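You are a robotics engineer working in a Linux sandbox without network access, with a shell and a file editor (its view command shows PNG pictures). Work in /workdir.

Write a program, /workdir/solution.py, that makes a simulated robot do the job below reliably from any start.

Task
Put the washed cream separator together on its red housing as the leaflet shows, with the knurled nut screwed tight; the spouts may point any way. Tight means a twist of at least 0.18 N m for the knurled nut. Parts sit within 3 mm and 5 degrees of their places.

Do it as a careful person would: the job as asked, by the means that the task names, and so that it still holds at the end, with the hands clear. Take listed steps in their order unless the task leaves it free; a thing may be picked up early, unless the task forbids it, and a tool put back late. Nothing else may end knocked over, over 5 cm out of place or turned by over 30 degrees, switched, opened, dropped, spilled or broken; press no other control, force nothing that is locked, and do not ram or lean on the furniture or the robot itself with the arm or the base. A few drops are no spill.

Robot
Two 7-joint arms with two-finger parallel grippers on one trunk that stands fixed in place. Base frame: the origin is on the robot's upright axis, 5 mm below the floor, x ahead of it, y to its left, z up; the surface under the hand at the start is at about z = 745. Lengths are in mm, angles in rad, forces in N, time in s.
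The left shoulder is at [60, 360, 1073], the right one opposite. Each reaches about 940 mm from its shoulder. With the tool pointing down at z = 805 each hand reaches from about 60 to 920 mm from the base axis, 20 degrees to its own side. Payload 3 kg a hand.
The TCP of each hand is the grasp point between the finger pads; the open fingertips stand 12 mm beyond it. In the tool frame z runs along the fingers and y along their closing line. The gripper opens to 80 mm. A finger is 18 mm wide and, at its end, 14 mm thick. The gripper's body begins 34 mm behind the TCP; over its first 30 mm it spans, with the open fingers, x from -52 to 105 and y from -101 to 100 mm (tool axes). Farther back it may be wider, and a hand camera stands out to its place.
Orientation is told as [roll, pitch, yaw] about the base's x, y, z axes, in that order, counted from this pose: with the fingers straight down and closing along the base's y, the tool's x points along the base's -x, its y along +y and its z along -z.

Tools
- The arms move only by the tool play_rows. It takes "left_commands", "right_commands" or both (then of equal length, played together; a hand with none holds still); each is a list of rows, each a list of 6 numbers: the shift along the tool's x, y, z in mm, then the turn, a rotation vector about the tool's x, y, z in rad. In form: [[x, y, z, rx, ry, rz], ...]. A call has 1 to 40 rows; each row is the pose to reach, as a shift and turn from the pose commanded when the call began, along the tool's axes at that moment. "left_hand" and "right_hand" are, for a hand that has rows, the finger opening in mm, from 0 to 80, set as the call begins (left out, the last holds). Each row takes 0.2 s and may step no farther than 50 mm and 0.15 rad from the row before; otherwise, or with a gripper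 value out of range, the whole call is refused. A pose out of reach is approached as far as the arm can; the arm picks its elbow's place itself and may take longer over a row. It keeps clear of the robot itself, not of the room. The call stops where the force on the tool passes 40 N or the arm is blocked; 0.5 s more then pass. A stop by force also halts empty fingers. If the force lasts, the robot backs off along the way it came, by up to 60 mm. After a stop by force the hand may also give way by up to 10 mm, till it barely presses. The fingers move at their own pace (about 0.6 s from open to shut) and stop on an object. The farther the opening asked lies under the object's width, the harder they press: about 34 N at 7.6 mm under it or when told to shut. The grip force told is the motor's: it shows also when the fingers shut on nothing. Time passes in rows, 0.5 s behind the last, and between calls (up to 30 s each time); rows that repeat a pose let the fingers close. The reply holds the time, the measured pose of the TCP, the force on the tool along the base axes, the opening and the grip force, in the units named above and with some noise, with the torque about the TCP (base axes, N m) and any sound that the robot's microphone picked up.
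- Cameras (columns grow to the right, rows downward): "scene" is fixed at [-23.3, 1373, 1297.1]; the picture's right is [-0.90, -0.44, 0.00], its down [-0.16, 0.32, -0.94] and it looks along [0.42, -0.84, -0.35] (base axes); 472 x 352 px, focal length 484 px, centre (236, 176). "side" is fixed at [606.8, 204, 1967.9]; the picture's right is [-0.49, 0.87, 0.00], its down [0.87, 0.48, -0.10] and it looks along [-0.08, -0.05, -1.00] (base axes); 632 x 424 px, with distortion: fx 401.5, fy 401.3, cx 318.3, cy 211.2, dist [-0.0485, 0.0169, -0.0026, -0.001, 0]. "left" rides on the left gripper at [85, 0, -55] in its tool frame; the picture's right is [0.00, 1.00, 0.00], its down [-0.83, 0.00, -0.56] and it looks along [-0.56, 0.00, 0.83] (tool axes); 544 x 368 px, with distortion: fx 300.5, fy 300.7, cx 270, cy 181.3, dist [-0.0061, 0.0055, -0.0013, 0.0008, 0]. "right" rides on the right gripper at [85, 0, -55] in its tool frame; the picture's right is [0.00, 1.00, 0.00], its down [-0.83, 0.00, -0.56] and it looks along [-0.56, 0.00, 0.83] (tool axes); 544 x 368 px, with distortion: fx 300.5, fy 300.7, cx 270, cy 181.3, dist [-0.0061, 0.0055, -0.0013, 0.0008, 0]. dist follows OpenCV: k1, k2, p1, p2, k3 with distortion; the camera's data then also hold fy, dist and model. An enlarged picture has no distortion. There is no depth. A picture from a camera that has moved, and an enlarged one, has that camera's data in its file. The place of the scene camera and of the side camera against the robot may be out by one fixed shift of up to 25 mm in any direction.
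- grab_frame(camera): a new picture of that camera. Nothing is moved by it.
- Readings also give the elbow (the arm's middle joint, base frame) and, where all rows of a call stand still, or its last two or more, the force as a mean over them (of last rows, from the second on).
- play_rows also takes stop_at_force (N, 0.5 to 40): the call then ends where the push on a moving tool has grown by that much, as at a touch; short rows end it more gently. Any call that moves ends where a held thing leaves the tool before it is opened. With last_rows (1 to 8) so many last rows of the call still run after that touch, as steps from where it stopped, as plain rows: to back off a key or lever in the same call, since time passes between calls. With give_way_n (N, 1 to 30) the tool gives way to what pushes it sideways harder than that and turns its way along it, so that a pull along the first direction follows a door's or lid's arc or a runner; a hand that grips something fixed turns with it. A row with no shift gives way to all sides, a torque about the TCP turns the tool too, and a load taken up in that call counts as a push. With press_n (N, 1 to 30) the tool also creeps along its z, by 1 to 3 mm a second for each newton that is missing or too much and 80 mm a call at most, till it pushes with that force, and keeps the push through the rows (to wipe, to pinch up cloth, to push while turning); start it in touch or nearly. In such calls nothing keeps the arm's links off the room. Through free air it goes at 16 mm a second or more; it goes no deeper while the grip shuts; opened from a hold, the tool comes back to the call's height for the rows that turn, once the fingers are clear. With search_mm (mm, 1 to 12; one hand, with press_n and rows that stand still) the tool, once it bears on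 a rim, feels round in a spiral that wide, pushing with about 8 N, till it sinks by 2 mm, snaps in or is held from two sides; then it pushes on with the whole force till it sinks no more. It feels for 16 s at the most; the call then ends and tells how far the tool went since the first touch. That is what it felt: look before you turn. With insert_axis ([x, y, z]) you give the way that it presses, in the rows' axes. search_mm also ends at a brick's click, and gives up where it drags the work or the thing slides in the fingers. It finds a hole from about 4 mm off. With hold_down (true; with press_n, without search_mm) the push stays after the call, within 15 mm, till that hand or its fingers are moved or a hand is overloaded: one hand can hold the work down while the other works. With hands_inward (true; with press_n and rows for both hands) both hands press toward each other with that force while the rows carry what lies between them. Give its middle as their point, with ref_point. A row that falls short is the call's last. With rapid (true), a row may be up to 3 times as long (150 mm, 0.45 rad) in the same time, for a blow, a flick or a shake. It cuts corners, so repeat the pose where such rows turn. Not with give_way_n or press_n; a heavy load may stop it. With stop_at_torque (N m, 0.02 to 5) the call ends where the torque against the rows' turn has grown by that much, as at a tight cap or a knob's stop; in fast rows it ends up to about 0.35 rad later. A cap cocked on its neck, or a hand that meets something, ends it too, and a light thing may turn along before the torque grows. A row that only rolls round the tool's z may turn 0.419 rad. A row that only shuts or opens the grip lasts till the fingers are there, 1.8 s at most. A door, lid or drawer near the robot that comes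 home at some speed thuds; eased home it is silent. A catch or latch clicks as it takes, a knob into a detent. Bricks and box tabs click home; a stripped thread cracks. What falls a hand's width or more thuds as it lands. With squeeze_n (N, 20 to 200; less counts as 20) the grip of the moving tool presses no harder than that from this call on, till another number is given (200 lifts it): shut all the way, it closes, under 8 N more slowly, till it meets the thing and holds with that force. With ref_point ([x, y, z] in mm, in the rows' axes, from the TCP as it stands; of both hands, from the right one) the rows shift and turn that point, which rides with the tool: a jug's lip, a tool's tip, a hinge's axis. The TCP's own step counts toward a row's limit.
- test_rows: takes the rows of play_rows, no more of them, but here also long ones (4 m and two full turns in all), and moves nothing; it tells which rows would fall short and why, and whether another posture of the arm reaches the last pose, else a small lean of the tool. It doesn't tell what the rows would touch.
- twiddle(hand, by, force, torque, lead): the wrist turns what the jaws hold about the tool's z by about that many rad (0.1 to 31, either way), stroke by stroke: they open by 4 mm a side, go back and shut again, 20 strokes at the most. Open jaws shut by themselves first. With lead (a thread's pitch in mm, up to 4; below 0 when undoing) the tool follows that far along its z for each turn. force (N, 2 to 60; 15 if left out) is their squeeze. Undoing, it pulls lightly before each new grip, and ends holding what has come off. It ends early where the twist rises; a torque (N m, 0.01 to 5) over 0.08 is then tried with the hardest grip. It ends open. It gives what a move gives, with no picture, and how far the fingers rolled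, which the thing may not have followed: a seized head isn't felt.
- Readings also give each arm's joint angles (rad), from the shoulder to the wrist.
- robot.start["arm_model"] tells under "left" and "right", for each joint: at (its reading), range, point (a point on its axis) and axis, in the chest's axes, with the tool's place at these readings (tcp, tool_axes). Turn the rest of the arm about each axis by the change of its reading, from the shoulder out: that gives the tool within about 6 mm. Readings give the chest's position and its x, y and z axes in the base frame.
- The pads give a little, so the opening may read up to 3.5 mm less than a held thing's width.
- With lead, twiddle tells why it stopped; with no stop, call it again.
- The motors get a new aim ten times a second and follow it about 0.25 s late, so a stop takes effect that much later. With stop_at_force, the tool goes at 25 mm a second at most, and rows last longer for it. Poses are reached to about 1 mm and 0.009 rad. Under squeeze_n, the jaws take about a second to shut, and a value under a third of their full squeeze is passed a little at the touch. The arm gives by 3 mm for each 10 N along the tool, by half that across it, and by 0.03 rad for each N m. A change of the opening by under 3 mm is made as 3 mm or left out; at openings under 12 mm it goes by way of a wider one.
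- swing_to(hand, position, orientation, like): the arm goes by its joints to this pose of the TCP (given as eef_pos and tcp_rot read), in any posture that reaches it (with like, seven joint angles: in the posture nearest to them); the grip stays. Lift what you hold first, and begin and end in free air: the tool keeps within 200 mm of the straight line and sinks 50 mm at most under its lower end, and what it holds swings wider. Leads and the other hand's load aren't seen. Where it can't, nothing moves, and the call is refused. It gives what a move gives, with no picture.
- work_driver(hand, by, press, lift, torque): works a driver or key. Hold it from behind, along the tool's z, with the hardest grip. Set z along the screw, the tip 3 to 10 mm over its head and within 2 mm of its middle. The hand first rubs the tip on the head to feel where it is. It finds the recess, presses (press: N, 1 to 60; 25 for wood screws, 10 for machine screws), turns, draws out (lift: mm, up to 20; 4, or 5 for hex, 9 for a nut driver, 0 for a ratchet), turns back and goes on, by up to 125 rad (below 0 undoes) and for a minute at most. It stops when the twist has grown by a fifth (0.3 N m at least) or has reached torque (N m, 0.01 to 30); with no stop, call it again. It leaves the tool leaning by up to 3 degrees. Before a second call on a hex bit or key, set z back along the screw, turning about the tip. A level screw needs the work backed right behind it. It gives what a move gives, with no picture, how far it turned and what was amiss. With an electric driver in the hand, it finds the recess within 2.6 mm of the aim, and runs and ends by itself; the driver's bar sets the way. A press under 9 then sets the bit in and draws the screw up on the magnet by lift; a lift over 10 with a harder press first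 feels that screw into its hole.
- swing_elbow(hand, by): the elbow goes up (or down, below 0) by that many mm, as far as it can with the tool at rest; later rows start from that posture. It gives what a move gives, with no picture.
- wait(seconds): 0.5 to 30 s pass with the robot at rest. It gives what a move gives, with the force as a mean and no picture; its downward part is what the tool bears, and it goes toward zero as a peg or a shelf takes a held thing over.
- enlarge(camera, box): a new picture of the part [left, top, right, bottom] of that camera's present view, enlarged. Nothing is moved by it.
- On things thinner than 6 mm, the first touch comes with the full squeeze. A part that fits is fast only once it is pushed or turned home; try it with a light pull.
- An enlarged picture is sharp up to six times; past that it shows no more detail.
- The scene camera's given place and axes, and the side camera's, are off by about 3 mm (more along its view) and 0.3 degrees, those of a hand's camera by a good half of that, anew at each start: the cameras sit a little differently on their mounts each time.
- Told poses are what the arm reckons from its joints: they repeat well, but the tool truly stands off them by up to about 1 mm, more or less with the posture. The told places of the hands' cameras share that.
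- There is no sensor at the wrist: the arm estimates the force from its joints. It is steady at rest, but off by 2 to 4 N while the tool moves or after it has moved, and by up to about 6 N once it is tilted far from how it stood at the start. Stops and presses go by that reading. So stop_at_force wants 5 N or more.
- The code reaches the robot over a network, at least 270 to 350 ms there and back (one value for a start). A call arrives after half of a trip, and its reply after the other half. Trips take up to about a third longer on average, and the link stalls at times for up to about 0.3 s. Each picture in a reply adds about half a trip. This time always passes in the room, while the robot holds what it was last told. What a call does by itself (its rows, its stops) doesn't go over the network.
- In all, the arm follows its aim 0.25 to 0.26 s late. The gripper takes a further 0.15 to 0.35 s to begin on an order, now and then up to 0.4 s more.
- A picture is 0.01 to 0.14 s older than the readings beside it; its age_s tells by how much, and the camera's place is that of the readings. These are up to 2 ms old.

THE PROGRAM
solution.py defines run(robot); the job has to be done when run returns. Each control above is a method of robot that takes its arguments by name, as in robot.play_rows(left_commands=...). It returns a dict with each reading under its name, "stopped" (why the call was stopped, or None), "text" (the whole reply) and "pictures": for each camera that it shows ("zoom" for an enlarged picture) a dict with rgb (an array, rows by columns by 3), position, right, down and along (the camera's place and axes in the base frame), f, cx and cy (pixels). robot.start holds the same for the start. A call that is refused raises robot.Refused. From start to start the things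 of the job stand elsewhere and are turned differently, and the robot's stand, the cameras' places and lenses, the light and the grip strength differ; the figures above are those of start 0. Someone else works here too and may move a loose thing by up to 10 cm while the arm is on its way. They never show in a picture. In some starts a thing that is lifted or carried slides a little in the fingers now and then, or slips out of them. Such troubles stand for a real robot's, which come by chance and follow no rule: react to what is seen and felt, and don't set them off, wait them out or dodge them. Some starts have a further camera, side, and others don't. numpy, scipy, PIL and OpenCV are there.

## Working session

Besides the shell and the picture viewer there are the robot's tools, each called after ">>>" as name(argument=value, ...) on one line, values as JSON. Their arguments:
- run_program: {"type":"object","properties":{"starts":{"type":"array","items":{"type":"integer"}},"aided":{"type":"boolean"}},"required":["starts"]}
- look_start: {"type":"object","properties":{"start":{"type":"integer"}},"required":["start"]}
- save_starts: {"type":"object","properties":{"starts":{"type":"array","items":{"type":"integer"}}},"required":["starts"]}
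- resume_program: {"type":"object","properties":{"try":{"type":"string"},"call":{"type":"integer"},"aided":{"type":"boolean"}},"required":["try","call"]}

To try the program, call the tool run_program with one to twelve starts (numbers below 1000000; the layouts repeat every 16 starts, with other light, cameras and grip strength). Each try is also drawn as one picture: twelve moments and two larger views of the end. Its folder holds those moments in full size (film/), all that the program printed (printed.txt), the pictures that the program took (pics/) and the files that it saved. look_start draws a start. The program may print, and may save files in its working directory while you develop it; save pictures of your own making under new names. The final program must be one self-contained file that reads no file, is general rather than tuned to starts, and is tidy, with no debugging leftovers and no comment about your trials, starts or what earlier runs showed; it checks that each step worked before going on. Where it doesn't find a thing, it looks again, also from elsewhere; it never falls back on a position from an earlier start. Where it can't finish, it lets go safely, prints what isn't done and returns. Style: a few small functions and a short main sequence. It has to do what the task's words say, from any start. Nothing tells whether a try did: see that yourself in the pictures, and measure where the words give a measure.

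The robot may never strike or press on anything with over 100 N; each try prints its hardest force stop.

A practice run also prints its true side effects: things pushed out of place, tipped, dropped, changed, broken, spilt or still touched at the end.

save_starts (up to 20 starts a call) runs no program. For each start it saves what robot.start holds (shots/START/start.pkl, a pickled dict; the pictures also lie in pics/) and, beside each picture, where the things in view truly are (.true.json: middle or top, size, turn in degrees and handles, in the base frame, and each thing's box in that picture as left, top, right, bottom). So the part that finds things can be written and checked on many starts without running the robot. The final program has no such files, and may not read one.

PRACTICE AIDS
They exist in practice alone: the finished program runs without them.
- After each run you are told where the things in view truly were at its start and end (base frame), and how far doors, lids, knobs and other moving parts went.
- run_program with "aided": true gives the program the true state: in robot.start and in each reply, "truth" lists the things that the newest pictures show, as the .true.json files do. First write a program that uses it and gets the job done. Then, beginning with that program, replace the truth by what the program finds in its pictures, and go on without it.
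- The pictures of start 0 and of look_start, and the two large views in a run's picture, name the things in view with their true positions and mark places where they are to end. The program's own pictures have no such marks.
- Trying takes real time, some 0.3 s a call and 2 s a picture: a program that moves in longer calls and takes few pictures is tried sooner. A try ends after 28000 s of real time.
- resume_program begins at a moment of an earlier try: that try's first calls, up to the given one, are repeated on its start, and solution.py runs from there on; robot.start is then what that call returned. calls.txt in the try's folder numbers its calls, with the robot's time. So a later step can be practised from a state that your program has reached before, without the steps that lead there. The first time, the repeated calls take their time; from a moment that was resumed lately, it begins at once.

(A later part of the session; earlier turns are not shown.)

```bash
cd /workdir && cat src/e_plan.py src/f_act.py
```

```text
# ---------------------------------------------------------------- choosing a grip

@dataclass
class Plan:
    cost: float
    hand: Hand
    grip: Grip
    take: np.ndarray    # the tool's pose where the part is taken
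    give: np.ndarray    # and where it is put


def cheapest(options, complaint):
    """The best of the options, each of which begins with its cost."""
    cost, *option = min(options, key=lambda option: option[0], default=[np.inf])
    if cost == np.inf:
        raise Trouble(complaint)
    return option


def effort(bench, hand, tool, opening, things):
    """How awkward it is to come down on this pose among the things; infinite where it can't be done."""
    strain = max(hand.strain(at) for at in (tool, raised(tool, 60), hand.over(tool, bench.clear + 30)))
    if strain == np.inf:
        return strain
    near = [thing for thing in things if apart(thing.at, tool) < 330]
    swept = np.vstack([apply(raised(tool, by), hand_points(opening)) for by in (0, 30, 60, 90, 120)])
    room = min(clearance(swept, near), clearance(hand.wrist_points(tool), near))
    dip = max(0, bench.table - swept[:, 2].min())    # by which the table would stop the hand short
    if room <= 3 or dip > 9:
        return np.inf
    return strain + 0.25 * hand.roll(tool) ** 2 + 3 * max(0, 1 - room / 25) ** 2 + dip


def ways_to_grip(bench, hand, grip, at, side, lean, things):
    """The possible (effort, tool pose) for one kind of grip, all ways round."""
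    tools = [grip.tool(at, hand.bearing(at) + hand.sign * roll, side, lean) for roll in np.arange(-3.25, 1.6, 0.25)]
    whim = 0.15 * min(bench.tries, 4)      # after a failure, another way should get its turn
    rated = [(effort(bench, hand, tool, grip.opening, things) + whim * RNG.random(), tool) for tool in tools]
    return [way for way in rated if way[0] < np.inf]


def bar_cost(bench, thing, grip, take, give):
    """The fingers should miss a thing's bar, and a pipe should not end up over things still to be taken."""
    bar = thing.part.bar
    if not bar:
        return 0
    room = bar.distances(apply(inv(bench.bars.get(thing.part, thing.at)) @ take, hand_points(grip.opening))).min()
    tip = give @ inv(take) @ thing.at @ pose(bar.high)
    over = [max(0, 1 - (apart(tip, other.at) - other.part.radius) / 130) for other in bench.loose]
    return max(0, 4 - room) + 4 * sum(over) * (thing.part is not RING)


def plan_carry(bench, thing, target, upright=False):
    """The easiest way for one hand to bring the thing to the target, or None."""
    grip, plans = thing.part.grips[0 if thing.at[2, 3] > bench.table + 6 else -1], []
    around = [bench.loose + bench.stack * int(apart(at, bench.rim.at) > 30) for at in (thing.at, target)]
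    slack = 0.1 * np.clip(bench.tries - 1, 0, 3) + 0.01     # a last resort for what lies out of the way
    leans = [lean for lean in np.arange(-6, 7) / 10 if abs(lean) <= (0 if upright else grip.lean + slack)]
    for hand, side, lean in product(bench.hands, (1, -1) if grip.radius else (1,), leans):
        if min(hand.sign * thing.at[1, 3], hand.sign * target[1, 3]) < -230:
            continue
        takes = ways_to_grip(bench, hand, grip, thing.at, side, lean, around[0])
        gives = takes and ways_to_grip(bench, hand, grip, target, side, lean, around[1])
        leaning = 4 * abs(lean) + 30 * max(0, abs(lean) - grip.lean)
        for (taking, take), (giving, give) in product(takes, gives):
            cost = taking + giving + leaning + bar_cost(bench, thing, grip, take, give)
            plans.append(Plan(cost + apart(take, hand.rest) / 1000, hand, grip, take, give))
    return min(plans, key=lambda plan: plan.cost, default=None)


def plan_relay(bench, thing, seat):
    """Where no hand reaches both the thing and its seat: the way to a place from which one does."""
    handy = pose((520, 60 * bench.nearer(seat).sign, 0))
    options = []
    for place in sorted(bench.free_places(thing.part), key=lambda place: apart(place, handy))[:24:3]:
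        onward = plan_carry(bench, Thing(thing.part, place), seat, upright=thing.part is NUT)
        plan = onward and plan_carry(bench, thing, place)
        if plan:
            options.append((plan.cost + onward.cost, plan, place))
    return cheapest(options, f"the {thing.part.name} is out of reach")


def plan_set_down(bench, hand):
    """The tool's pose and the place for putting the hand's load back on the table."""
    part, things, ways = hand.load.part, bench.stack + bench.loose, []
    for place, yaw in product(bench.free_places(part), np.arange(8) * np.pi / 4):
        tool = turned(place, yaw) @ inv(hand.load.at)
        if clearance(apply(turned(place, yaw), part.points), things) > 20:
            ways.append((effort(bench, hand, tool, 40, things) + apart(tool, hand.rest) / 500, tool, place))
    return cheapest(ways, "there is no free place on the table")


# ---------------------------------------------------------------- taking and putting

GAP = 1.2   # mm left under a part as it is let go, so that it is never forced on its seat


def approach(bench, thing, plan):
    """Bring the open fingers over the thing. Gives the thing as it shows from there."""
    hand, part, grip = plan.hand, thing.part, plan.grip
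    hold, hover = inv(thing.at) @ plan.take, grip.depth(part) + 35
    bench.go(hand, raised(plan.take, hover), grip.opening)
    for _ in range(3):
        seen = fit_freely(hand.look_at(thing), thing, [(4, 4, 4, tilt, tilt, 0) for tilt in (0, 0.2)], bench.stack)
        if seen.support < 0.6:
            break
        if tilt_of(inv(thing.at) @ seen.at) > 0.1:
            bench.loose.append(seen)
            raise Trouble(f"the {part.name} lies at another tilt than was thought")
        if np.linalg.norm((seen.at - thing.at)[:3, 3]) < 5:
            return seen
        thing = seen
        hand.move(raised(thing.at @ hold, hover))
    raise Trouble(f"the {part.name} is no longer where it was")


def take(bench, thing, plan):
    """Grip the thing, lift it a little and see that it is held."""
    hand, part, depth = plan.hand, thing.part, plan.grip.depth(thing.part)
    hold = inv(thing.at) @ plan.take
    goal = approach(bench, thing, plan).at @ hold
    hand.settle(raised(goal, depth + 5))
    if hand.feel(raised(hand.aim, (goal - hand.pose)[2, 3])) > 4:
        raise Trouble(f"the fingers met something on the way to the {part.name}")
    if not hand.reply["stopped"]:
        hand.trim(goal)
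    gripped = hand.aim
    hand.load = Thing(part, inv(hand.pose) @ goal @ inv(hold))
    try:
        hand.grip(0)
        hand.move(raised(gripped, 22), step=5, stop_at_force=15)
        hand.look_at_load(bench.stack)
    except Trouble:
        hand.feel(gripped)
        let_go(hand)
        raise


def tool_for(hand, tool, target):
    """The pose, turned like `tool`, that has the hand's load stand upright at the target."""
    return turned(target, yaw_of(tool @ hand.load.at)) @ inv(hand.load.at)


def off_seat(part, at, seat):
    """How far a part is off its seat: to the side, or in height at its bearing rim."""
    return max(apart(at, seat), abs((at - seat)[2, 3]) + tilt_of(at) * min(part.radius, 55))


def line_up(bench, hand, height, offset, rise=0.0):
    """Bring the load to that height over the stack's middle, measuring both in one picture."""
    view = hand.look_at_load(bench.stack, also=[bench.rim])
    bench.follow_rim(view, (1.5, 1.5, rise, 0, 0, 0), [Thing(hand.load.part, view.tool @ hand.load.at)])
    if bench.rim.part is HOUSING:
        bench.axes[hand] = bench.rim.at
    hand.settle(tool_for(hand, hand.aim, pose((*offset, 0)) @ bench.seat(height)))


def sink(bench, hand, height, nudge=(0, 0)):
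    """Lower the load to that height, or till it touches. Tells how much of the way is left."""
    return hand.feel(pose((*nudge, bench.table + height - hand.held[2, 3])) @ hand.aim)


def enter_rim(bench, hand, height, offset):
    """Lead the load's spigot halfway into the stack's rim. Tells whether it went in without catching."""
    if sink(bench, hand, height + 10) > 3:
        return False
    line_up(bench, hand, height + 10, offset)
    sink(bench, hand, height + 4)
    hand.look_at_load(bench.stack)
    return off_seat(hand.load.part, hand.held, bench.seat(height + 4)) < 2.4


def lower_on_seat(bench, hand, give, height):
    """Thread the load on the stack, as far down as the hand can follow it."""
    part, hover = hand.load.part, bench.clear - bench.table
    bench.yaws[part] = yaw_of(give @ hand.load.at)
    bench.carry(hand, tool_for(hand, give, bench.seat(hover)))
    for offset in [(0, 0), (0, 0), (1, 0), (-0.5, 0.9), (-0.5, -0.9)]:
        line_up(bench, hand, hover, offset, rise=1)
        start, points = hand.aim, apply(hand.aim, hand_points(round(hand.opening)))
        free = next((way for way in range(200) if clearance(points - (0, 0, way), bench.stack) < 1), 200)
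        lowest = max(height + GAP, hover - free + 3)
        if part.radius < 50 or enter_rim(bench, hand, height, offset):
            to_axis = (bench.axes.get(hand, bench.stack[0].at) - bench.rim.at)[:2, 3]  # so that play doesn't add up
            sink(bench, hand, lowest, to_axis / max(1, np.hypot(*to_axis)))
            hand.look_at_load(bench.stack)
            if hand.held[2, 3] - bench.table - lowest < (8 if lowest > height + GAP else 5.5 if part is NUT else 3):
                return
        hand.move(start, step=10)
    raise Trouble(f"the {part.name} does not go down on its seat")


def let_go(hand):
    part, hand.load = hand.load.part, None
    hand.grip(min(80, max(part.grips[0].opening, hand.opening + 6)))
    back = hand.aim @ pose((0, 0, -part.grips[0].depth(part) - 5))
    hand.move(back, raised(back, 40), step=15)


def set_down(bench, hand, give, place):
    bench.carry(hand, tool_for(hand, give, raised(place, 22)))
    hand.look_at_load()
    hand.feel(tool_for(hand, give, place))
    bench.loose.insert(0, Thing(hand.load.part, turned(place, yaw_of(hand.held))))
    let_go(hand)


def point_across(bench, hand, tool, opening=None):
    """Lay the hand level, to point at the other one. The pose is told as if the place where they meet were below it."""
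    meeting = pose((450, 0, bench.table + 330), (-hand.sign * np.pi / 2, 0, 0))
    away = meeting @ raised(tool, 120)
    hand.travel(pose((away - tool)[:3, 3]) @ tool, bench.clear, opening)
    hand.move(away, meeting @ tool, step=30)
    hand.anchor()
    return meeting


def hand_over(bench, giver, part):
    """The other hand takes the load head on, and so has it the other way up: as this part."""
    taker, grip = bench.other(giver), part.grips[0]
    at, hold = pose((0, 0, -part.height)), grip.tool(pose(), taker.sign * np.pi / 4)
    try:
        point_across(bench, giver, tool_for(giver, hold, pose()))
        thing = Thing(part, point_across(bench, taker, raised(at @ hold, 40), grip.opening) @ at)
        seen = fit(taker.look_at(thing), thing, (4, 4, 3, 0.02, 0.02, 0))
        if seen.support < 0.6:
            raise Trouble(f"the {part.name} does not show in the other hand")
        taker.settle(seen.at @ raised(hold, 15))
        taker.settle(seen.at @ hold)
        taker.grip(0)
        if abs(taker.opening - grip.width) > 2.5:
            raise Trouble(f"the other hand has not got the {part.name}")
        giver.load, taker.load = None, Thing(part, inv(taker.pose) @ seen.at)
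    finally:
        for hand in sorted(bench.hands, key=lambda hand: bool(hand.load)):
            hand.grip(0 if hand.load else 70)
            hand.move(pose((0, 80 * hand.sign, 0)) @ hand.aim, step=20)
            hand.fold()


def check_seat(bench, hand):
    """Look for the next part on its seat. Gives it, also if it lies askew; one that sits well joins the stack."""
    part, height = bench.steps[0]
    seated = Thing(part, turned(bench.seat(height), bench.yaws.get(part, 0)))
    view = hand.look_at(seated, bench.rim)
    for lift, shift, tilt in ((0, 1.5, 0.02), (6, 4, 0.12), (12, 8, 0.2)):
        guess = Thing(part, raised(seated.at, lift))
        seen = fit(view, guess, (shift, shift, 2 + lift, tilt, tilt, 0), bench.stack, pivot=(0, 0, 0))
        if seen.support > 0.65 and off_seat(part, seen.at, seated.at) < {NUT: 5, FLOAT: 3.5}.get(part, 2.8):
            seated.at[:2, 3] = seen.at[:2, 3]
            bench.stack.append(seated)
            return seated
        if seen.support > 0.65 and seen.top > seated.top and lift:
            return seen
    return None


# ---------------------------------------------------------------- the nut

PITCH = 2.0         # mm a turn
NUT_HOME = 165.0    # its height on the hood
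TIGHT = 0.32        # N m, well over what the task asks
HOLD_HOOD = Grip(0, 23, 8, 67.5, 80)


def helix(tool, by, pitch=0.0):
    count = int(np.ceil(abs(by) / 0.4)) or 1
    return [tool @ pose((0, 0, a * pitch / (2 * np.pi)), (0, 0, a)) for a in by * np.arange(1, count + 1) / count]


def roll_left(hand, way):
    """How far the wrist can still roll clockwise (way 1) or back (way -1)."""
    limits = np.add(hand.roll_range, (0.35, -0.35))
    return way * max(way * hand.sign * (hand.reading("joint angles")[6] - limits))


def spin(hand):
    """One long stroke at the nut, pressing lightly. It ends with the fingers open."""
    hand.move(pose(hand.aim[:3, 3], (0, 0, yaw_of(hand.aim))) @ DOWN)
    hand.play(helix(hand.aim, roll_left(hand, -1)))
    pressed = raised(hand.aim, -2.5)
    hand.play([hand.aim, hand.aim, pressed, *helix(pressed, roll_left(hand, 1), 0.75 * PITCH)], 0)
    hand.play([raised(hand.aim, 2.5)] * 3, 42)


def centre_on_nut(bench, hand, gap=0.0):
    """Set the open fingers round the nut, or over it. Tells how high it stands over the housing's foot."""
    *below, nut = bench.stack
    seen = fit(hand.look_at(nut), nut, (2, 2, 3, 0.03, 0.03, 0), below)
    if seen.support < 0.6 or apart(seen.at, bench.rim.at) > 4:
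        raise Trouble("the nut does not show on its thread")
    nut.at = pose(seen.at[:3, 3])
    hand.settle(NUT.grips[0].tool(raised(nut.at, gap + 0.5), yaw_of(hand.aim)))
    return nut.at[2, 3] - bench.table


def run_down(bench, hand):
    """Spin the nut down, till it is home or takes the bowl round with it."""
    nut = bench.stack[-1]
    bench.go(hand, NUT.grips[0].tool(raised(nut.at, 40), hand.bearing(nut.at)), 42)
    centre_on_nut(bench, hand, 15)
    heights = [np.inf, centre_on_nut(bench, hand)]
    for _ in range(16):
        spin(hand)
        heights.append(centre_on_nut(bench, hand))
        if heights[-1] > heights[-3] - 0.8 or NUT_HOME + 1 > heights[-1] > heights[-2] - 0.6:
            break


def holds_on_hood(bench, hand):
    """Poses in which the hand can grip the hood from the side, under the other hand; the easiest first."""
    ways = []
    for yaw, lean in product(np.arange(0.35, 1.75, 0.15), (1.19, 1.08)):
        tool = HOLD_HOOD.tool(bench.stack[-2].at, -hand.sign * yaw, lean=lean)
        cost = sum(effort(bench, hand, tool @ pose((0, 0, -back)), 80, bench.loose) for back in (0, 70))
        ways.append((cost - 0.5 * hand.roll(tool) ** 2 + abs(yaw - 1.4) - 3 * lean, tool))
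    return [tool for cost, tool in sorted(ways, key=lambda way: way[0]) if cost < np.inf]


def twist(hand, holder):
    """One short stroke at the nut. Tells the most twist that the holding hand felt."""
    start, felt = hand.aim, [0.0]
    hand.grip(0)
    zero = hand.reply[f"{holder.side}_ft_torque"][2]
    while max(felt) < TIGHT and len(felt) < 14:
        hand.play(helix(hand.aim, 0.07, PITCH))
        felt.append(zero - hand.reply[f"{holder.side}_ft_torque"][2])
    hand.grip(42)
    hand.move(start)
    return max(felt)


def tighten(bench, hand, hold):
    """The bowl turns freely on its spindle, so the other hand holds it against the nut's twist."""
    holder = bench.other(hand)
    facing = pose(hand.aim[:3, 3], (0, 0, yaw_of(hold) + np.pi + 0.45)) @ DOWN
    hand.play(helix(hand.aim, hand.sign * (hand.roll(hand.aim) - hand.roll(facing))))
    centre_on_nut(bench, hand)
    near, away = hold @ pose((0, 0, -50)), raised(hold @ pose((0, 0, -150)), 30)
    try:
        behind = hold @ pose((0, 0, -340))
        for goal in (pose(behind[:3, 3] - (0, 0, 100), (0, 0, holder.bearing(behind))) @ DOWN, away):
            holder.travel(goal, bench.table + TANK.height + 20, 80)
        holder.move(near, step=25)
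        if holder.feel(hold) > 4:
            raise Trouble("the fingers met something on the way to the hood")
        holder.grip(0)
        if abs(holder.opening - HOLD_HOOD.width) > 4:
            raise Trouble("the hood is not held")
        for stroke in range(40):
            felt, stands = twist(hand, holder), centre_on_nut(bench, hand)
            if felt >= (TIGHT if stroke < 2 else 0.25) and stands < NUT_HOME + 2:
                return
        raise Trouble("the nut does not come tight")
    finally:
        hand.grip(42)
        holder.grip(80)
        if apart(holder.aim, hold) < 120:
            holder.move(near, away, step=25)
        bench.park(holder)


def screw_tight(bench):
    """Run the nut down and tighten it; failing that, with the hands swapped or from another side."""
    nut = bench.stack[-1]
    hands = sorted(bench.hands, key=lambda hand: apart(hand.rest, nut.at))
    for hand, choice in zip(hands * 2, (0, 0, 3, 3)):
        holds = holds_on_hood(bench, bench.other(hand))
        if holds and hand.strain(NUT.grips[0].tool(raised(nut.at, 40), 0)) < np.inf:
            try:
                run_down(bench, hand)
                return tighten(bench, hand, holds[choice % len(holds)])
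            except Trouble as trouble:
                print(f"{NUT.name}: {trouble}")
                with suppress(Trouble):
                    hand.grip(42)
    raise Trouble("the nut could not be screwed tight")
```

```bash
cd /workdir && cat src/g_main.py; echo ------; cat hooks.py; echo ------; cat r2.py; echo -----; cat t12.py; echo ----; cat sv.py; cat e3.py
```

```text
# ---------------------------------------------------------------- the job

def survey(bench):
    """Calibrate the hand cameras, then find the housing and the parts."""
    for hand in bench.hands:
        hand.travel(hand.rest, bench.table + 330)
        hand.calibrate()
    if not bench.search([HOUSING] + [part for part, _ in STEPS]) and not bench.search([HOUSING]):
        raise Trouble("the housing is not to be seen")
    bench.stack = [next(thing for thing in bench.loose if thing.part is HOUSING)]
    bench.loose.remove(bench.rim)
    bench.measure_stack(bench.nearer(bench.rim.at))


def bring(bench, thing, height):
    """Bring a thing to its seat, or a step nearer to it."""
    part, seat = thing.part, bench.seat(height)
    plan = plan_carry(bench, thing, seat, upright=part is NUT)
    if not plan:
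        plan, place = plan_relay(bench, thing, seat)
        take(bench, thing, plan)
        set_down(bench, plan.hand, plan.give, place)
        return
    hand = plan.hand
    if part is TANK:    # it will hide its seat, so measure that now, from where the hand will be
        bench.measure_stack(hand, raised(plan.give, 10))
    take(bench, thing, plan)
    if part is NUT and tilt_of(DOWN @ hand.load.at) > 0.04:
        raise Trouble("it sits too crooked in the fingers to take its thread")
    lower_on_seat(bench, hand, plan.give, height)
    if part is NUT:
        spin(hand)
    let_go(hand)
    if check_seat(bench, hand) not in bench.stack:
        raise Trouble("it does not show on its seat")


def pick_up(bench, thing):
    """Take the thing in whatever way is easiest. Gives the hand that has it."""
    plan = plan_carry(bench, thing, thing.at)
    if not plan:
        raise Trouble(f"the {thing.part.name} is out of reach")
    take(bench, thing, plan)
    return plan.hand


def free_hand(bench, hand):
    """Put down what the hand still holds. Over the stack, fingers that have lost it may have shut on the shaft."""
    with suppress(Trouble):
        hand.look_at_load(bench.stack)
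        set_down(bench, hand, *plan_set_down(bench, hand))
    with suppress(Trouble):
        if hand.load and hand.opening > 1.5 and apart(hand.aim, bench.rim.at) > 40:
            hand.feel(raised(hand.aim, bench.table + 12 - hand.aim[2, 3]))
    if hand.load:
        let_go(hand)


def free_hands(bench):
    for hand in bench.hands:
        if hand.load:
            free_hand(bench, hand)


def inspect_seat(bench, hand):
    """Look for the next part from several sides. Gives it if it sits well, or if two pictures agree on how it lies."""
    sights = []
    for _ in bench.round_stack(hand):
        bench.follow_pipes(hand.look())
        sights.append(check_seat(bench, hand))
        if sights[-1] in bench.stack:
            return sights[-1]
    return next((b for a, b in combinations(filter(None, sights), 2) if apart(a.at, b.at) < 3), None)


def clear_stack(bench, hand):
    """Find what sits well on the stack, and lay on the table what is askew, from the top down."""
    bench.loose = [thing for thing in bench.loose if apart(thing.at, bench.rim.at) > 60]
    while True:
        seen = inspect_seat(bench, hand)
        if seen in bench.stack:
            return
        if seen:
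            pick_up(bench, seen)
            free_hands(bench)
        if bench.rim.part is HOUSING:
            return
        bench.stack.pop()


def look_again(bench, hand, place):
    """After trouble at a place: free the hands and see how things stand there."""
    free_hands(bench)
    if apart(place, bench.rim.at) < 170:
        clear_stack(bench, hand)
    if bench.steps:
        bench.scan((max(place[0, 3] - 100, 250), place[1, 3]))


def fetch(bench, part, height):
    """Bring the nearest such part on, or first set it the right way up."""
    things = [thing for thing in bench.loose if thing.kind is part]
    thing = min(things, key=lambda thing: apart(thing.at, bench.rim.at))
    bench.loose.remove(thing)
    if thing.part is part:
        bring(bench, thing, height)
    else:
        hand_over(bench, pick_up(bench, thing), part)
        free_hands(bench)


def install(bench):
    """Try the next step till the stack has grown by its part, or has had to be taken down further."""
    (part, height), level, mishap = bench.steps[0], len(bench.stack), None
    for bench.tries in range(10):
        try:
            if mishap:
                look_again(bench, *mishap)
                mishap = None
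            if len(bench.stack) == level:
                if not bench.search([part]):
                    print(f"{part.name}: it is nowhere to be seen standing on the table")
                    break
                fetch(bench, part, height)
            if len(bench.stack) != level:
                return
        except Trouble as trouble:
            print(f"{part.name}: {trouble}")
            hand = max(bench.hands, key=lambda hand: hand.reply["time_s"])
            mishap = mishap or (hand, hand.pose)
    raise Trouble(f"the {part.name} could not be put in its place")


def assemble(bench):
    for _ in range(3 * len(STEPS)):
        part, _ = bench.steps[0]
        install(bench)
        if part is NUT:
            screw_tight(bench)
        if not bench.steps:
            return
    raise Trouble("the parts do not stay on their seats")


def run(robot):
    bench = Bench(robot)
    try:
        survey(bench)
        assemble(bench)
        print("The separator is put together.")
    except (Trouble, robot.Refused) as trouble:
        print(f"Stopped: {trouble}. Not put on:", ", ".join(part.name for part, _ in bench.steps))
    with suppress(Trouble, robot.Refused):
        free_hands(bench)
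        for hand in bench.hands:
            bench.park(hand)
------


import pickle,sys,time
np.set_printoptions(precision=1,suppress=True,linewidth=200)
LOG=open('log.txt','w'); NOW=[0,0]
def log(*a): print('%5.0f'%NOW[0],*a,file=LOG,flush=True)
_print=print
def print(*a,**k):
    _print(*a,**k)
    if 'file' not in k: log('PRINT',*a)
def _wrap(owner,name,after):
    f=owner[name] if isinstance(owner,dict) else getattr(owner,name)
    def g(*a,**k):
        try: r=f(*a,**k)
        except Trouble as e:
            if name=='play': log('TROUBLE',a[0].side,str(e)[:200],a[0].pose[:3,3],'goal',a[1][-1][:3,3],a[0].reading('contact_force'),a[0].opening,a[0].reading('joint angles'))
            raise
        after(r,*a,**k); return r
    owner.__setitem__(name,g) if isinstance(owner,dict) else setattr(owner,name,g)
def _who():
    f=sys._getframe(3); n=[]
    while f and len(n)<2:
        if f.f_code.co_name not in('g','fit_freely','<genexpr>','<listcomp>'): n.append(f.f_code.co_name)
        f=f.f_back
    return n
def _fit(r,view,thing,*a,**k):
    w=_who()
    if not hasattr(view,'n'): NOW[1]+=1; view.n=NOW[1]; view.b=[]; view.name=w[0]
    view.b.append((r.part.name,r.at))
    pickle.dump(dict(pic=dict(rgb=view.rgb,f=view.f,cx=view.middle[0],cy=view.middle[1]),camera=view.camera,tool=view.tool,opening=view.opening,bodies=view.b),open(f'v{view.n:03d}_{view.name}.pkl','wb'))
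    log('  v%d'%view.n,'<'.join(w),r.part.name,r.at[:3,3],'tilt %.1f'%np.degrees(tilt_of(r.at)),'d',(r.at-thing.at)[:3,3],'q %.2f'%r.support,'op',view.opening)
def _play(r,h,poses,*a,**k):
    NOW[0]=h.reply['time_s']
def _plan(r,bench,thing,target,**k):
    if _who()[0]!='plan_relay': log('PLAN',thing.part.name,thing.at[:2,3],r and (r.hand.side,'cost %.2f'%r.cost,'rolls %.2f %.2f'%(r.hand.roll(r.take),r.hand.roll(r.give)),'lean %.2f'%(np.pi-tilt_of(r.take))))
G=globals()
_wrap(G,'fit',_fit); _wrap(Hand,'play',_play); _wrap(G,'plan_carry',_plan)
_wrap(G,'plan_relay',lambda r,*a:log('RELAY',r[0].hand.side,r[1][:2,3],'cost %.2f'%r[0].cost))
_wrap(Hand,'feel',lambda r,h,g:log('  feel left %.1f'%r,(h.pose-g)[:3,3],'touch' if h.reply['stopped'] else '',h.reading('contact_force')))
_wrap(Hand,'calibrate',lambda r,h:log('calib',(h.mount-h.told_mount)[:3,3]))
_wrap(G,'twist',lambda r,h,o:log('TWIST',r,'brake joints',o.reading('joint angles')))
_wrap(G,'check_seat',lambda r,b,h:log('SEAT',r and r.part.name,r in b.stack,'cpu %.0f'%time.process_time()))
_wrap(Bench,'scan',lambda r,b,p:log('SCAN',p,len(b.loose),'cpu %.0f'%time.process_time()))

_wrap(Hand,'fold',lambda r,h:log('  fold',h.side,'took %.1f'%(h.reply['time_s']-NOW[0]),h.reply['stopped'],(h.pose-h.rest)[:3,3],h.reading('joint angles')))
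_wrap(G,'enter_rim',lambda r,b,h,z,o:log('ENTER',h.load.part.name,r,'%.1f'%off_seat(h.load.part,h.held,b.seat(z+4))))
------


def run(robot):
    bench=Bench(robot)
    survey(bench)
    for up,part in UPTURNED.items():
        t=min([t for t in bench.loose if t.part is part],key=lambda t:apart(t.at,bench.rim.at)); bench.loose.remove(t)
        try:
            hand_over(bench,pick_up(bench,t),up)
            free_hands(bench)
            t=bench.loose.pop(0); print('flipped',t.part.name,t.at[:3,3])
            bench.has_lost=lambda p:p is part
            bench.scan((t.at[0,3]-100,t.at[1,3]))
            t=bench.loose.pop(); print('seen',t.part.name,t.at[:3,3],t.support)
            hand_over(bench,pick_up(bench,t),part)
            free_hands(bench)
        except Trouble as e:
            print('FAILED',e); free_hands(bench)
-----
from t6 import *
def allz(run,first=0):
    for f in sorted(glob.glob(f'runs/{run}/pics/*_zoom.json')):
        j=json.load(open(f)); n=int(f.split('/')[-1][:3])
        if n>=first:
            j['rgb']=np.array(Image.open(f[:-4]+'png').convert('RGB'))
            yield n,mkview(j,'left',80)
def crops(run,first,p,r=55,most=4):
    out=[]
    for n,v in allz(run,first):
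        u=v.project(np.array(p,float)); s=v.scale(np.array(p,float))
        if 20<u[0]<524 and 20<u[1]<348:
            im=cv2.getRectSubPix(np.ascontiguousarray(v.rgb[:,:,::-1]),(int(2*r*s*1.47),int(2*r*s)),tuple(u))
            out.append((-s,f'{run[4:]} {n}',cv2.resize(im,(400,272),interpolation=cv2.INTER_CUBIC)))
    return sorted(out,key=lambda o:o[0])[:most]
if __name__=='__main__':
    c=crops('035_start210',85,(843,176,751))+crops('035_start214',300,(729,-109,757),35)
    mont([x[2] for x in c],'pics/m1.png',4,names=[x[1] for x in c],w=400,h=272)
----
from dev import *
BY={p.name:p for p in list(globals().copy().values())+list(UPTURNED) if isinstance(p,Part)}
def lv(f):
    d=pickle.load(open(f,'rb')); return View(d['pic'],d['camera'],d['tool'],d['opening']),[Thing(BY[n],a) for n,a in d['bodies']]
def get(run,n): return lv(glob.glob(f'/workdir/runs/{run}/v{int(n):03d}*')[0])
def overlay(v,b): return draw(v,[apply(t.at,rim_points(v,t)[0][::3]) for t in b],0.85)
if __name__=='__main__':
    ims=[];names=[]
    for a in sys.argv[1:]:
        if '_' in a: run_=a; continue
        ims.append(overlay(*get(run_,a))); names.append(run_+' '+a)
    big=len(ims)<=6
    mont(ims,'pics/m1.png',min(len(ims),3 if big else 4),names=names,w=544 if big else 400,h=368 if big else 272)
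def sub(f,a,b):
    s=open('/workdir/src/'+f).read(); assert s.count(a)==1,(f,a,s.count(a)); open('/workdir/src/'+f,'w').write(s.replace(a,b))
```

>>> run_program(starts=[3,8], aided=true)

```text
start 3: the program ran to its end; ended at 379 s after 182 calls; force stops 0; side effects: sep disc on the floor; picture: runs/043_start3/film.png
truly, at the start (base frame, mm): bowl base middle [567.0, -136.0, 774.0], turned 31.0 degrees; rubber ring middle [828.0, -7.0, 746.0], turned -67.0 degrees; cone disc middle [582.0, -300.0, 741.0], turned -2.0 degrees; cone disc middle [477.0, -238.0, 741.0], turned 27.0 degrees; cone disc middle [495.0, -459.0, 741.0], turned -164.0 degrees; cone disc middle [484.0, -623.0, 741.0], turned -79.0 degrees; necked disc middle [682.0, -293.0, 748.0], turned -164.0 degrees; bowl hood middle [605.0, 297.0, 763.0], turned -81.0 degrees; skim milk spout middle [788.0, -402.0, 750.0], turned -96.0 degrees; cream spout middle [668.0, -458.0, 754.0], turned 86.0 degrees; float chamber middle [565.0, 29.0, 753.0], turned -176.0 degrees; float middle [633.0, 174.0, 746.0], turned -76.0 degrees; milk tank middle [869.0, 254.0, 790.0], turned -64.0 degrees; knurled nut middle [564.0, -554.0, 737.0], turned 160.0 degrees
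truly, at the end (base frame, mm): bowl base middle [567.0, -136.0, 774.0], turned 31.0 degrees; rubber ring middle [828.0, -7.0, 746.0], turned -67.0 degrees; cone disc middle [565.0, 426.0, 1.0], turned -80.0 degrees; cone disc middle [477.0, -238.0, 741.0], turned 27.0 degrees; cone disc middle [495.0, -459.0, 741.0], turned -164.0 degrees; necked disc middle [682.0, -293.0, 748.0], turned -164.0 degrees; bowl hood middle [605.0, 297.0, 763.0], turned -81.0 degrees; skim milk spout middle [788.0, -402.0, 750.0], turned -96.0 degrees; cream spout middle [668.0, -458.0, 754.0], turned 86.0 degrees; float chamber middle [543.0, 30.0, 753.0], turned -176.0 degrees; float middle [633.0, 174.0, 746.0], turned -76.0 degrees; milk tank middle [869.0, 254.0, 790.0], turned -64.0 degrees; knurled nut middle [484.0, -348.0, 737.0], turned -23.0 degrees
flipped float chamber [565.3  28.6 731.5]
seen float chamber [565.5  28.5 731.1] 0.9875
FAILED the cone disc does not show in the other hand
flipped upturned knurled nut [662.5  90.7 730.9]
seen upturned knurled nut [661.5  90.3 728.2] 0.8341708542713567

start 8: the program ran to its end; ended at 265 s after 138 calls; force stops 0; side effects: sep disc is still touched; picture: runs/043_start8/film.png
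truly, at the start (base frame, mm): bowl base middle [579.0, 104.0, 792.0], turned 9.0 degrees; rubber ring middle [828.0, 237.0, 763.0], turned -103.0 degrees; cone disc middle [537.0, -24.0, 758.0], turned 154.0 degrees; cone disc middle [507.0, -128.0, 758.0], turned -34.0 degrees; cone disc middle [560.0, -232.0, 758.0], turned -75.0 degrees; cone disc middle [568.0, -364.0, 758.0], turned 51.0 degrees; necked disc middle [626.0, 13.0, 765.0], turned -108.0 degrees; bowl hood middle [504.0, 553.0, 780.0], turned -6.0 degrees; skim milk spout middle [825.0, -39.0, 767.0], turned 15.0 degrees; cream spout middle [762.0, -259.0, 771.0], turned 78.0 degrees; float chamber middle [566.0, 295.0, 770.0], turned -97.0 degrees; float middle [519.0, 439.0, 763.0], turned -31.0 degrees; milk tank middle [806.0, 511.0, 808.0], turned 14.0 degrees; knurled nut middle [635.0, -135.0, 755.0], turned -87.0 degrees
truly, at the end (base frame, mm): bowl base middle [579.0, 104.0, 792.0], turned 9.0 degrees; rubber ring middle [828.0, 237.0, 763.0], turned -103.0 degrees; cone disc middle [676.0, 338.0, 758.0], turned -163.0 degrees; cone disc middle [507.0, -128.0, 758.0], turned -34.0 degrees; cone disc middle [560.0, -232.0, 758.0], turned -75.0 degrees; cone disc middle [568.0, -364.0, 758.0], turned 51.0 degrees; necked disc middle [626.0, 13.0, 765.0], turned -108.0 degrees; bowl hood middle [504.0, 553.0, 780.0], turned -6.0 degrees; skim milk spout middle [825.0, -39.0, 767.0], turned 15.0 degrees; cream spout middle [762.0, -259.0, 771.0], turned 78.0 degrees; float chamber middle [566.0, 295.0, 770.0], turned -97.0 degrees; float middle [519.0, 439.0, 763.0], turned -31.0 degrees; milk tank middle [806.0, 511.0, 808.0], turned 14.0 degrees; knurled nut middle [676.0, 338.0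, 762.0], turned 62.0 degrees; ring rest middle [828.0, 237.0, 755.0], turned -13.0 degrees
flipped upturned cone disc [673.7 337.3 747. ]
FAILED the left hand fell short
flipped upturned knurled nut [673.7 337.3 747. ]
seen upturned knurled nut [678.  337.8 745. ] 0.7788944723618091
FAILED the fingers met something on the way to the upturned knurled nut
```

```bash
cd /workdir && cat t6.py dev.py mont.py; ls runs | tail -20
```

```text
from dev import *
from PIL import Image
def wides(run,first=0):
    for f in sorted(glob.glob(f'runs/{run}/pics/*_zoom.json')):
        j=json.load(open(f)); n=int(f.split('/')[-1][:3])
        if n>=first and j['f']<420:
            j['rgb']=np.array(Image.open(f[:-4]+'png').convert('RGB'))
            yield n,mkview(j,'left',80)
if __name__=='__main__':
  ims=[]
  for run,first,p in(('021_start11',55,(633,72,764)),):
    for n,v in wides(run,first):
        u=v.project(np.array(p,float)).astype(int)
        if 50<u[0]<490 and 40<u[1]<328: ims.append(cv2.resize(v.rgb[u[1]-40:u[1]+40,u[0]-50:u[0]+50,::-1],None,fx=4,fy=4,interpolation=cv2.INTER_CUBIC)); print(n)
  cv2.imwrite('pics/m1.png',np.hstack(ims[:4]))
import glob,pickle,time,json,sys
exec(''.join(open(f).read() for f in sorted(glob.glob('/workdir/src/[a-y]_*.py'))))
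from mont import mont
np.set_printoptions(precision=2,suppress=True,linewidth=200)
_a=np.array([-85,0,125])/np.hypot(85,125); MR=np.column_stack([[0,1,0],np.cross(_a,[0,1,0]),_a])
TOLD={'left':[84.5,.5,-54.9],'right':[85.1,-.1,-55.65]}
def mkview(p,side,opening,err=np.eye(4)):
    cam=pose(p['position'],Rotation.from_matrix(np.column_stack([p['right'],p['down'],p['along']])).as_rotvec())
    mount=pose(TOLD[side],Rotation.from_matrix(MR).as_rotvec()); tool=cam@inv(mount)
    return View(p,tool@err@mount,tool,opening)
def draw(view,ptsets,gamma=.7):
    im=np.ascontiguousarray((255*(view.rgb[:,:,::-1]/255)**gamma).astype(np.uint8))
    for pts,col in zip(ptsets,[(0,0,255),(0,255,0),(255,0,255),(255,255,0)]*20):
        for u in view.project(pts): cv2.circle(im,tuple(int(v) for v in np.round(u*8)),8,col,-1,cv2.LINE_AA,3)
    return im
import sys,pickle,cv2,numpy as np
def load(f):
    if f.endswith('.pkl'): return np.ascontiguousarray(pickle.load(open(f,'rb'))['rgb'][:,:,::-1])
    return cv2.imread(f)
def mont(fs,out,cols=3,flip=True,w=544,h=368,names=None):
    rows=(len(fs)+cols-1)//cols
    can=np.zeros((rows*h,cols*w,3),np.uint8)
    for i,f in enumerate(fs):
        im=load(f) if isinstance(f,str) else f
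        if flip: im=im[::-1,::-1]
        s=min(w/im.shape[1],h/im.shape[0])
        im=cv2.resize(im,(int(im.shape[1]*s),int(im.shape[0]*s)),interpolation=cv2.INTER_AREA if s<1 else cv2.INTER_CUBIC)
        t=names[i] if names else (f.split('/')[-1] if isinstance(f,str) else '')
        cv2.putText(im,t,(3,14),0,.5,(0,255,255),1)
        can[i//cols*h:i//cols*h+im.shape[0],i%cols*w:i%cols*w+im.shape[1]]=im
    cv2.imwrite(out,can)
if __name__=='__main__':
    mont(sys.argv[3:],sys.argv[1],int(sys.argv[2]))
035_start216
035_start217
035_start218
035_start219
036_start210
037_start214
038_start210
039_start214
040_start210
041_start214
042_start0
042_start10
042_start12
042_start14
042_start2
042_start5
042_start7
042_start9
043_start3
043_start8
```

```bash
cd /workdir && grep -v 'examine' runs/043_start3/log.txt | cut -c1-230; echo; grep -v 'examine' runs/043_start8/log.txt | cut -c1-250; grep 'upturned' runs/043_start*/log.txt | grep examine | cut -c1-200
```

```text
    6 calib [2.2 0.1 0.4]
   11 calib [ 3.3 -1.8 -1. ]
   14 SCAN (400, 380) 3 cpu 4
   22 SCAN (640, 250) 6 cpu 7
   30   fold left took 1.9 None [-0.2  0.2 -0.1] [-0.  -0.8 -0.1  2.6 -0.   1.3 -0.1]
   34 SCAN (400, -330) 15 cpu 24
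   61   v21 follow_rim<measure_stack housing [ 716.6 -114.6  730.9] tilt 0.0 d [ 0.5  0.  -0.6] q 0.97 op 79.9
   61 PLAN cone disc [ 583.3 -299.9] ('right', 'cost 0.20', 'rolls 0.00 0.00', 'lean 0.00')
   65   v22 approach<take cone disc [ 582.5 -300.4  730.7] tilt 0.0 d [-0.9 -0.5  3.5] q 0.97 op 41.9
   69   feel left -0.1 [ 0.4  0.2 -0.4]  [-1.6 -0.6  0.1]
   77   v23 look_at_load<take cone disc [ 581.7 -300.4  753.4] tilt 0.4 d [-1.  -0.1  0.6] q 1.00 op 27.9
   93   v24 hand_over<run upturned cone disc [ 449.2  -19.4 1060.3] tilt 91.0 d [-0.8 -0.4 -0.6] q 0.75 op 68.0
  104   fold right took 3.5 None [ 0.3 -0.4  0. ] [ 0.  -0.8  0.1  2.6  0.   1.3  0.1]
  111   fold left took 3.4 None [-0.6 -0.4 -0.1] [-0.  -0.8 -0.1  2.6 -0.   1.3 -0.1]
  111   v25 look_at_load<free_hand upturned cone disc [ 378.8  400.2 1119.2] tilt 0.8 d [-0.6 -0.2  0.3] q 0.72 op 54.7
  111   v25 look_at_load<free_hand upturned cone disc [ 375.8  399.9 1121.8] tilt 2.2 d [-3.6 -0.4  2.9] q 0.78 op 54.7
  111   v25 look_at_load<free_hand upturned cone disc [ 375.8  399.9 1121.9] tilt 2.2 d [-3.7 -0.4  2.9] q 0.77 op 54.7
  140   feel left 0.3 [ 0.4 -1.   0.3]  [0.9 0.3 0.5]
  143 PRINT flipped float chamber [565.3  28.6 731.5]
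  149 SCAN (np.float64(465.25171412091686), np.float64(28.602259665881853)) 13 cpu 30
  149 PRINT seen float chamber [565.5  28.5 731.1] 0.9875
  149 PLAN float chamber [565.5  28.5] ('left', 'cost 0.39', 'rolls 0.16 -0.09', 'lean 0.00')
  158   v28 approach<take float chamber [565.2  28.9 731.5] tilt 0.0 d [-0.3  0.4  0.4] q 0.99 op 14.2
  162   feel left -0.2 [-0.7 -0.3  0. ]  [1.6 1.5 1.4]
  170   v29 look_at_load<take float chamber [565.1  28.9 752.8] tilt 0.1 d [ 0.2  0.2 -0.1] q 0.97 op 3.1
  186   v30 hand_over<run cone disc [ 449.9   18.9 1060.7] tilt 90.1 d [-0.1 -0.1 -0.2] q 0.03 op 42.3
  191   fold right took 3.2 None [-0.2 -0.3  0.1] [ 0.  -0.8  0.1  2.6  0.   1.3  0.1]
  198   fold left took 3.7 None [-0.1  0.6 -0.3] [-0.  -0.8 -0.1  2.6 -0.   1.3 -0.1]
  198 PRINT FAILED the cone disc does not show in the other hand
  198   v31 look_at_load<free_hand float chamber [ 379.5  344.2 1103.5] tilt 0.1 d [-0.1  0.   0. ] q 0.99 op 3.1
  210   v32 look_at_load<set_down float chamber [545.4  28.6 753.2] tilt 0.4 d [ 0.1 -0.  -0.1] q 0.96 op 3.1
  214   feel left 1.0 [0.5 0.3 1. ]  [1.9 0.5 0.9]
  218 PLAN knurled nut [ 565.  -555.9] ('right', 'cost 4.54', 'rolls -0.25 -0.25', 'lean 0.00')
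  223   fold left took 1.8 None [-0.7  0.   0.1] [-0.  -0.8 -0.1  2.6 -0.   1.3 -0.1]
  228   v33 approach<take knurled nut [ 564.2 -554.3  730.7] tilt 0.0 d [-0.8  1.6  4.3] q 0.99 op 46.3
  233   feel left 0.5 [0.3 0.4 0.5]  [-1.2 -1.9  0.2]
  238   v34 look_at_load<take knurled nut [ 564.8 -554.7  751.8] tilt 0.5 d [ 1.  -0.1 -0.1] q 0.99 op 31.1
  256   v35 hand_over<run upturned knurled nut [ 448.7  -13.8 1058.9] tilt 90.6 d [-1.3 -1.8 -1.9] q 0.91 op 42.1
  269   fold right took 3.5 None [0. 0. 0.] [ 0.  -0.8  0.1  2.6  0.   1.3  0.1]
  276   fold left took 3.5 None [ 0.1 -0.2  0. ] [-0.  -0.8 -0.1  2.6 -0.   1.3 -0.1]
  276   v36 look_at_load<free_hand upturned knurled nut [ 381.   400.3 1125.2] tilt 0.2 d [ 0.8 -0.   0.1] q 0.97 op 31.1
  288   v37 look_at_load<set_down upturned knurled nut [661.2  90.2 752.9] tilt 0.3 d [ 0. -0.  0.] q 0.99 op 31.1
  291   feel left -0.1 [-0.3 -0.1 -0.1]  [1.2 2.1 0.8]
  295 PRINT flipped upturned knurled nut [662.5  90.7 730.9]
  299 SCAN (np.float64(562.4597666267207), np.float64(90.67699331953821)) 13 cpu 40
  299 PRINT seen upturned knurled nut [661.5  90.3 728.2] 0.8341708542713567
  299 PLAN upturned knurled nut [661.5  90.3] ('left', 'cost 0.46', 'rolls 0.25 0.25', 'lean 0.00')
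  310   v40 approach<take upturned knurled nut [661.2  90.5 730.6] tilt 0.0 d [-0.3  0.3  2.4] q 0.99 op 41.9
  318   feel left 0.3 [ 0.5 -0.4  0.6]  [1.2 1.1 1.8]
  323   v41 look_at_load<take upturned knurled nut [662.8  90.7 752.6] tilt 0.5 d [0.8 0.2 0. ] q 0.97 op 31.7
  340   v42 hand_over<run knurled nut [ 449.9   13.5 1059.9] tilt 90.4 d [-0.1  1.5 -1. ] q 0.91 op 46.1
  353   fold left took 3.4 None [ 0.1 -0.2  0.2] [-0.  -0.8 -0.1  2.6 -0.   1.3 -0.1]
  360   fold right took 3.5 None [ 0.2 -0.4  0.4] [ 0.  -0.8  0.1  2.6  0.   1.3  0.1]
  360   v43 look_at_load<free_hand knurled nut [ 381.  -320.6 1127.7] tilt 0.5 d [1.  0.6 0.3] q 0.99 op 31.7
  372   v44 look_at_load<set_down knurled nut [ 485.5 -348.2  752. ] tilt 0.4 d [ 0.2 -0.  -0.1] q 1.00 op 31.7
  376   feel left 0.4 [-0.7  0.2  0.3]  [-1.8 -1.  -1.1]

    5 calib [ 2.5 -2.4 -1.7]
   12 calib [ 4.2 -0.3 -3.2]
   14 SCAN (400, 380) 6 cpu 8
   30 SCAN (640, 250) 10 cpu 14
   42   fold left took 1.9 None [-0.4  0.  -0.2] [-0.  -0.8 -0.1  2.6 -0.   1.3 -0.1]
   45 SCAN (400, -330) 14 cpu 22
   58 SCAN (640, -220) 15 cpu 30
   71   fold right took 1.7 None [-0.5 -0.3  0.6] [ 0.  -0.8  0.1  2.6  0.1  1.3  0.1]
   76   v26 follow_rim<measure_stack housing [718.3 103.8 747. ] tilt 0.0 d [ 0.2 -0.1  0.3] q 0.94 op 80.1
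   76 PLAN cone disc [537.  -28.4] ('right', 'cost 0.33', 'rolls 0.00 0.00', 'lean 0.00')
   80   fold left took 2.5 None [ 0.9 -0.4 -0.2] [-0.  -0.8 -0.1  2.6 -0.   1.3 -0.1]
   86   v27 approach<take cone disc [537.2 -24.  748.3] tilt 0.0 d [0.2 4.4 4.8] q 0.93 op 42.1
   88   v28 approach<take cone disc [537.1 -24.  748.2] tilt 0.0 d [-0.1  0.  -0.1] q 0.91 op 42.1
   92   feel left 0.8 [ 0.4 -0.5  0.6]  [-1.5  0.3  1.1]
   99   v29 look_at_load<take cone disc [536.9 -24.1 770.2] tilt 0.5 d [-0.3 -0.  -0.6] q 0.93 op 28.1
  116   v30 hand_over<run upturned cone disc [ 449.5  -19.1 1076. ] tilt 91.0 d [-0.5 -0.1 -1. ] q 0.70 op 68.1
  127   fold right took 3.4 None [ 0.3 -0.3  0. ] [ 0.  -0.8  0.1  2.6  0.   1.3  0.1]
  134   fold left took 3.4 None [0.4 0.1 0.5] [-0.  -0.8 -0.1  2.6 -0.   1.3 -0.1]
  134   v31 look_at_load<free_hand upturned cone disc [ 378.2  400.1 1121. ] tilt 0.7 d [-1.  1.  1.] q 0.69 op 55.4
  134   v31 look_at_load<free_hand upturned cone disc [ 376.3  399.7 1122.4] tilt 2.5 d [-2.9  0.6  2.4] q 0.72 op 55.4
  134   v31 look_at_load<free_hand upturned cone disc [ 375.9  399.9 1122.8] tilt 3.0 d [-3.3  0.8  2.7] q 0.70 op 55.4
  147   v32 look_at_load<set_down upturned cone disc [674.6 336.4 770.1] tilt 1.5 d [-0.2 -1.3  0.6] q 0.77 op 55.4
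  147   v32 look_at_load<set_down upturned cone disc [674.2 336.2 770.4] tilt 1.9 d [-0.6 -1.5  0.9] q 0.77 op 55.4
  147   v32 look_at_load<set_down upturned cone disc [674.  336.1 770.5] tilt 1.5 d [-0.7 -1.6  1.1] q 0.79 op 55.4
  152   feel left 2.6 [1.2 0.6 2.5] touch [-1.2 -1.6  1.4]
  156 PRINT flipped upturned cone disc [673.7 337.3 747. ]
  157 TROUBLE left the left hand fell short [ 574.8  326.5 1146.8] goal [ 573.7  337.3 1147. ] [-1.3 -1.4 -0.4] 80.1 [ 0.3  0.  -0.2  1.8 -0.   1.6  0. ]
  157 PRINT FAILED the left hand fell short
  157 PLAN knurled nut [ 634.4 -143.1] ('right', 'cost 11.16', 'rolls 0.00 0.00', 'lean 0.00')
  163   fold left took 1.7 None [-0.6 -0.5  0.3] [-0.  -0.8 -0.1  2.6 -0.   1.3 -0.1]
  168   v33 approach<take knurled nut [ 635.8 -134.2  748. ] tilt 0.0 d [1.3 8.8 9.9] q 0.98 op 46.3
  170   v34 approach<take knurled nut [ 635.8 -134.5  747.9] tilt 0.0 d [-0.  -0.2 -0. ] q 0.99 op 46.3
  175   feel left 0.4 [-0.3  0.3  1.3]  [-1.2  1.  -0.1]
  182   v35 look_at_load<take knurled nut [ 636.5 -134.2  769. ] tilt 0.6 d [ 0.8  0.3 -0.3] q 0.99 op 30.9
  199   v36 hand_over<run upturned knurled nut [ 449.   -14.4 1074.3] tilt 90.5 d [-1.  -2.4 -2.7] q 0.86 op 42.1
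  215   fold right took 3.4 None [ 0.3 -0.3  0.2] [ 0.  -0.8  0.1  2.6  0.   1.3  0.1]
  222   fold left took 3.4 None [0.3 0.7 0.5] [-0.  -0.8 -0.1  2.6 -0.   1.3 -0.1]
  222   v37 look_at_load<free_hand upturned knurled nut [ 380.9  400.4 1126. ] tilt 0.8 d [ 0.9  0.1 -0. ] q 0.96 op 30.9
  235   v38 look_at_load<set_down upturned knurled nut [674.2 336.8 769.2] tilt 0.2 d [-0.  -0.1  0.1] q 0.99 op 30.9
  238   feel left 14.3 [ 0.7  0.3 14.3] touch [-0.5 -2.   1.1]
  241 PRINT flipped upturned knurled nut [673.7 337.3 747. ]
  246 SCAN (np.float64(573.6612017307734), np.float64(337.2889587099186)) 13 cpu 45
  246 PRINT seen upturned knurled nut [678.  337.8 745. ] 0.7788944723618091
  246 PLAN upturned knurled nut [678.  337.8] ('left', 'cost 0.35', 'rolls 0.25 0.25', 'lean 0.00')
  258   v40 approach<take upturned knurled nut [677.2 337.9 752.1] tilt 0.0 d [-0.8  0.1  7.1] q 0.89 op 42.1
  260   v41 approach<take upturned knurled nut [676.5 337.8 752.7] tilt 0.0 d [-0.7 -0.1  0.6] q 0.92 op 42.1
  265   feel left 8.2 [0.4 0.1 8.6] touch [-1.2 -1.7  0.7]
  265 PRINT FAILED the fingers met something on the way to the upturned knurled nut
runs/043_start3/log.txt:  299   v38 examine<scan upturned knurled nut [661.5  90.3 728.2] tilt 0.0 d [ 3.5 -1.  -2.6] q 0.83 op 79.9
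runs/043_start3/log.txt:  299   v38 examine<scan upturned knurled nut [661.3  90.1 728.6] tilt 1.1 d [ 3.3 -1.2 -2.3] q 0.84 op 79.9
runs/043_start8/log.txt:  246   v39 examine<scan upturned knurled nut [678.  337.8 745. ] tilt 0.0 d [ 3.1  1.4 -2. ] q 0.78 op 80.1
runs/043_start8/log.txt:  246   v39 examine<scan upturned knurled nut [677.4 337.6 745.3] tilt 4.1 d [ 2.5  1.2 -1.7] q 0.80 op 80.1
```

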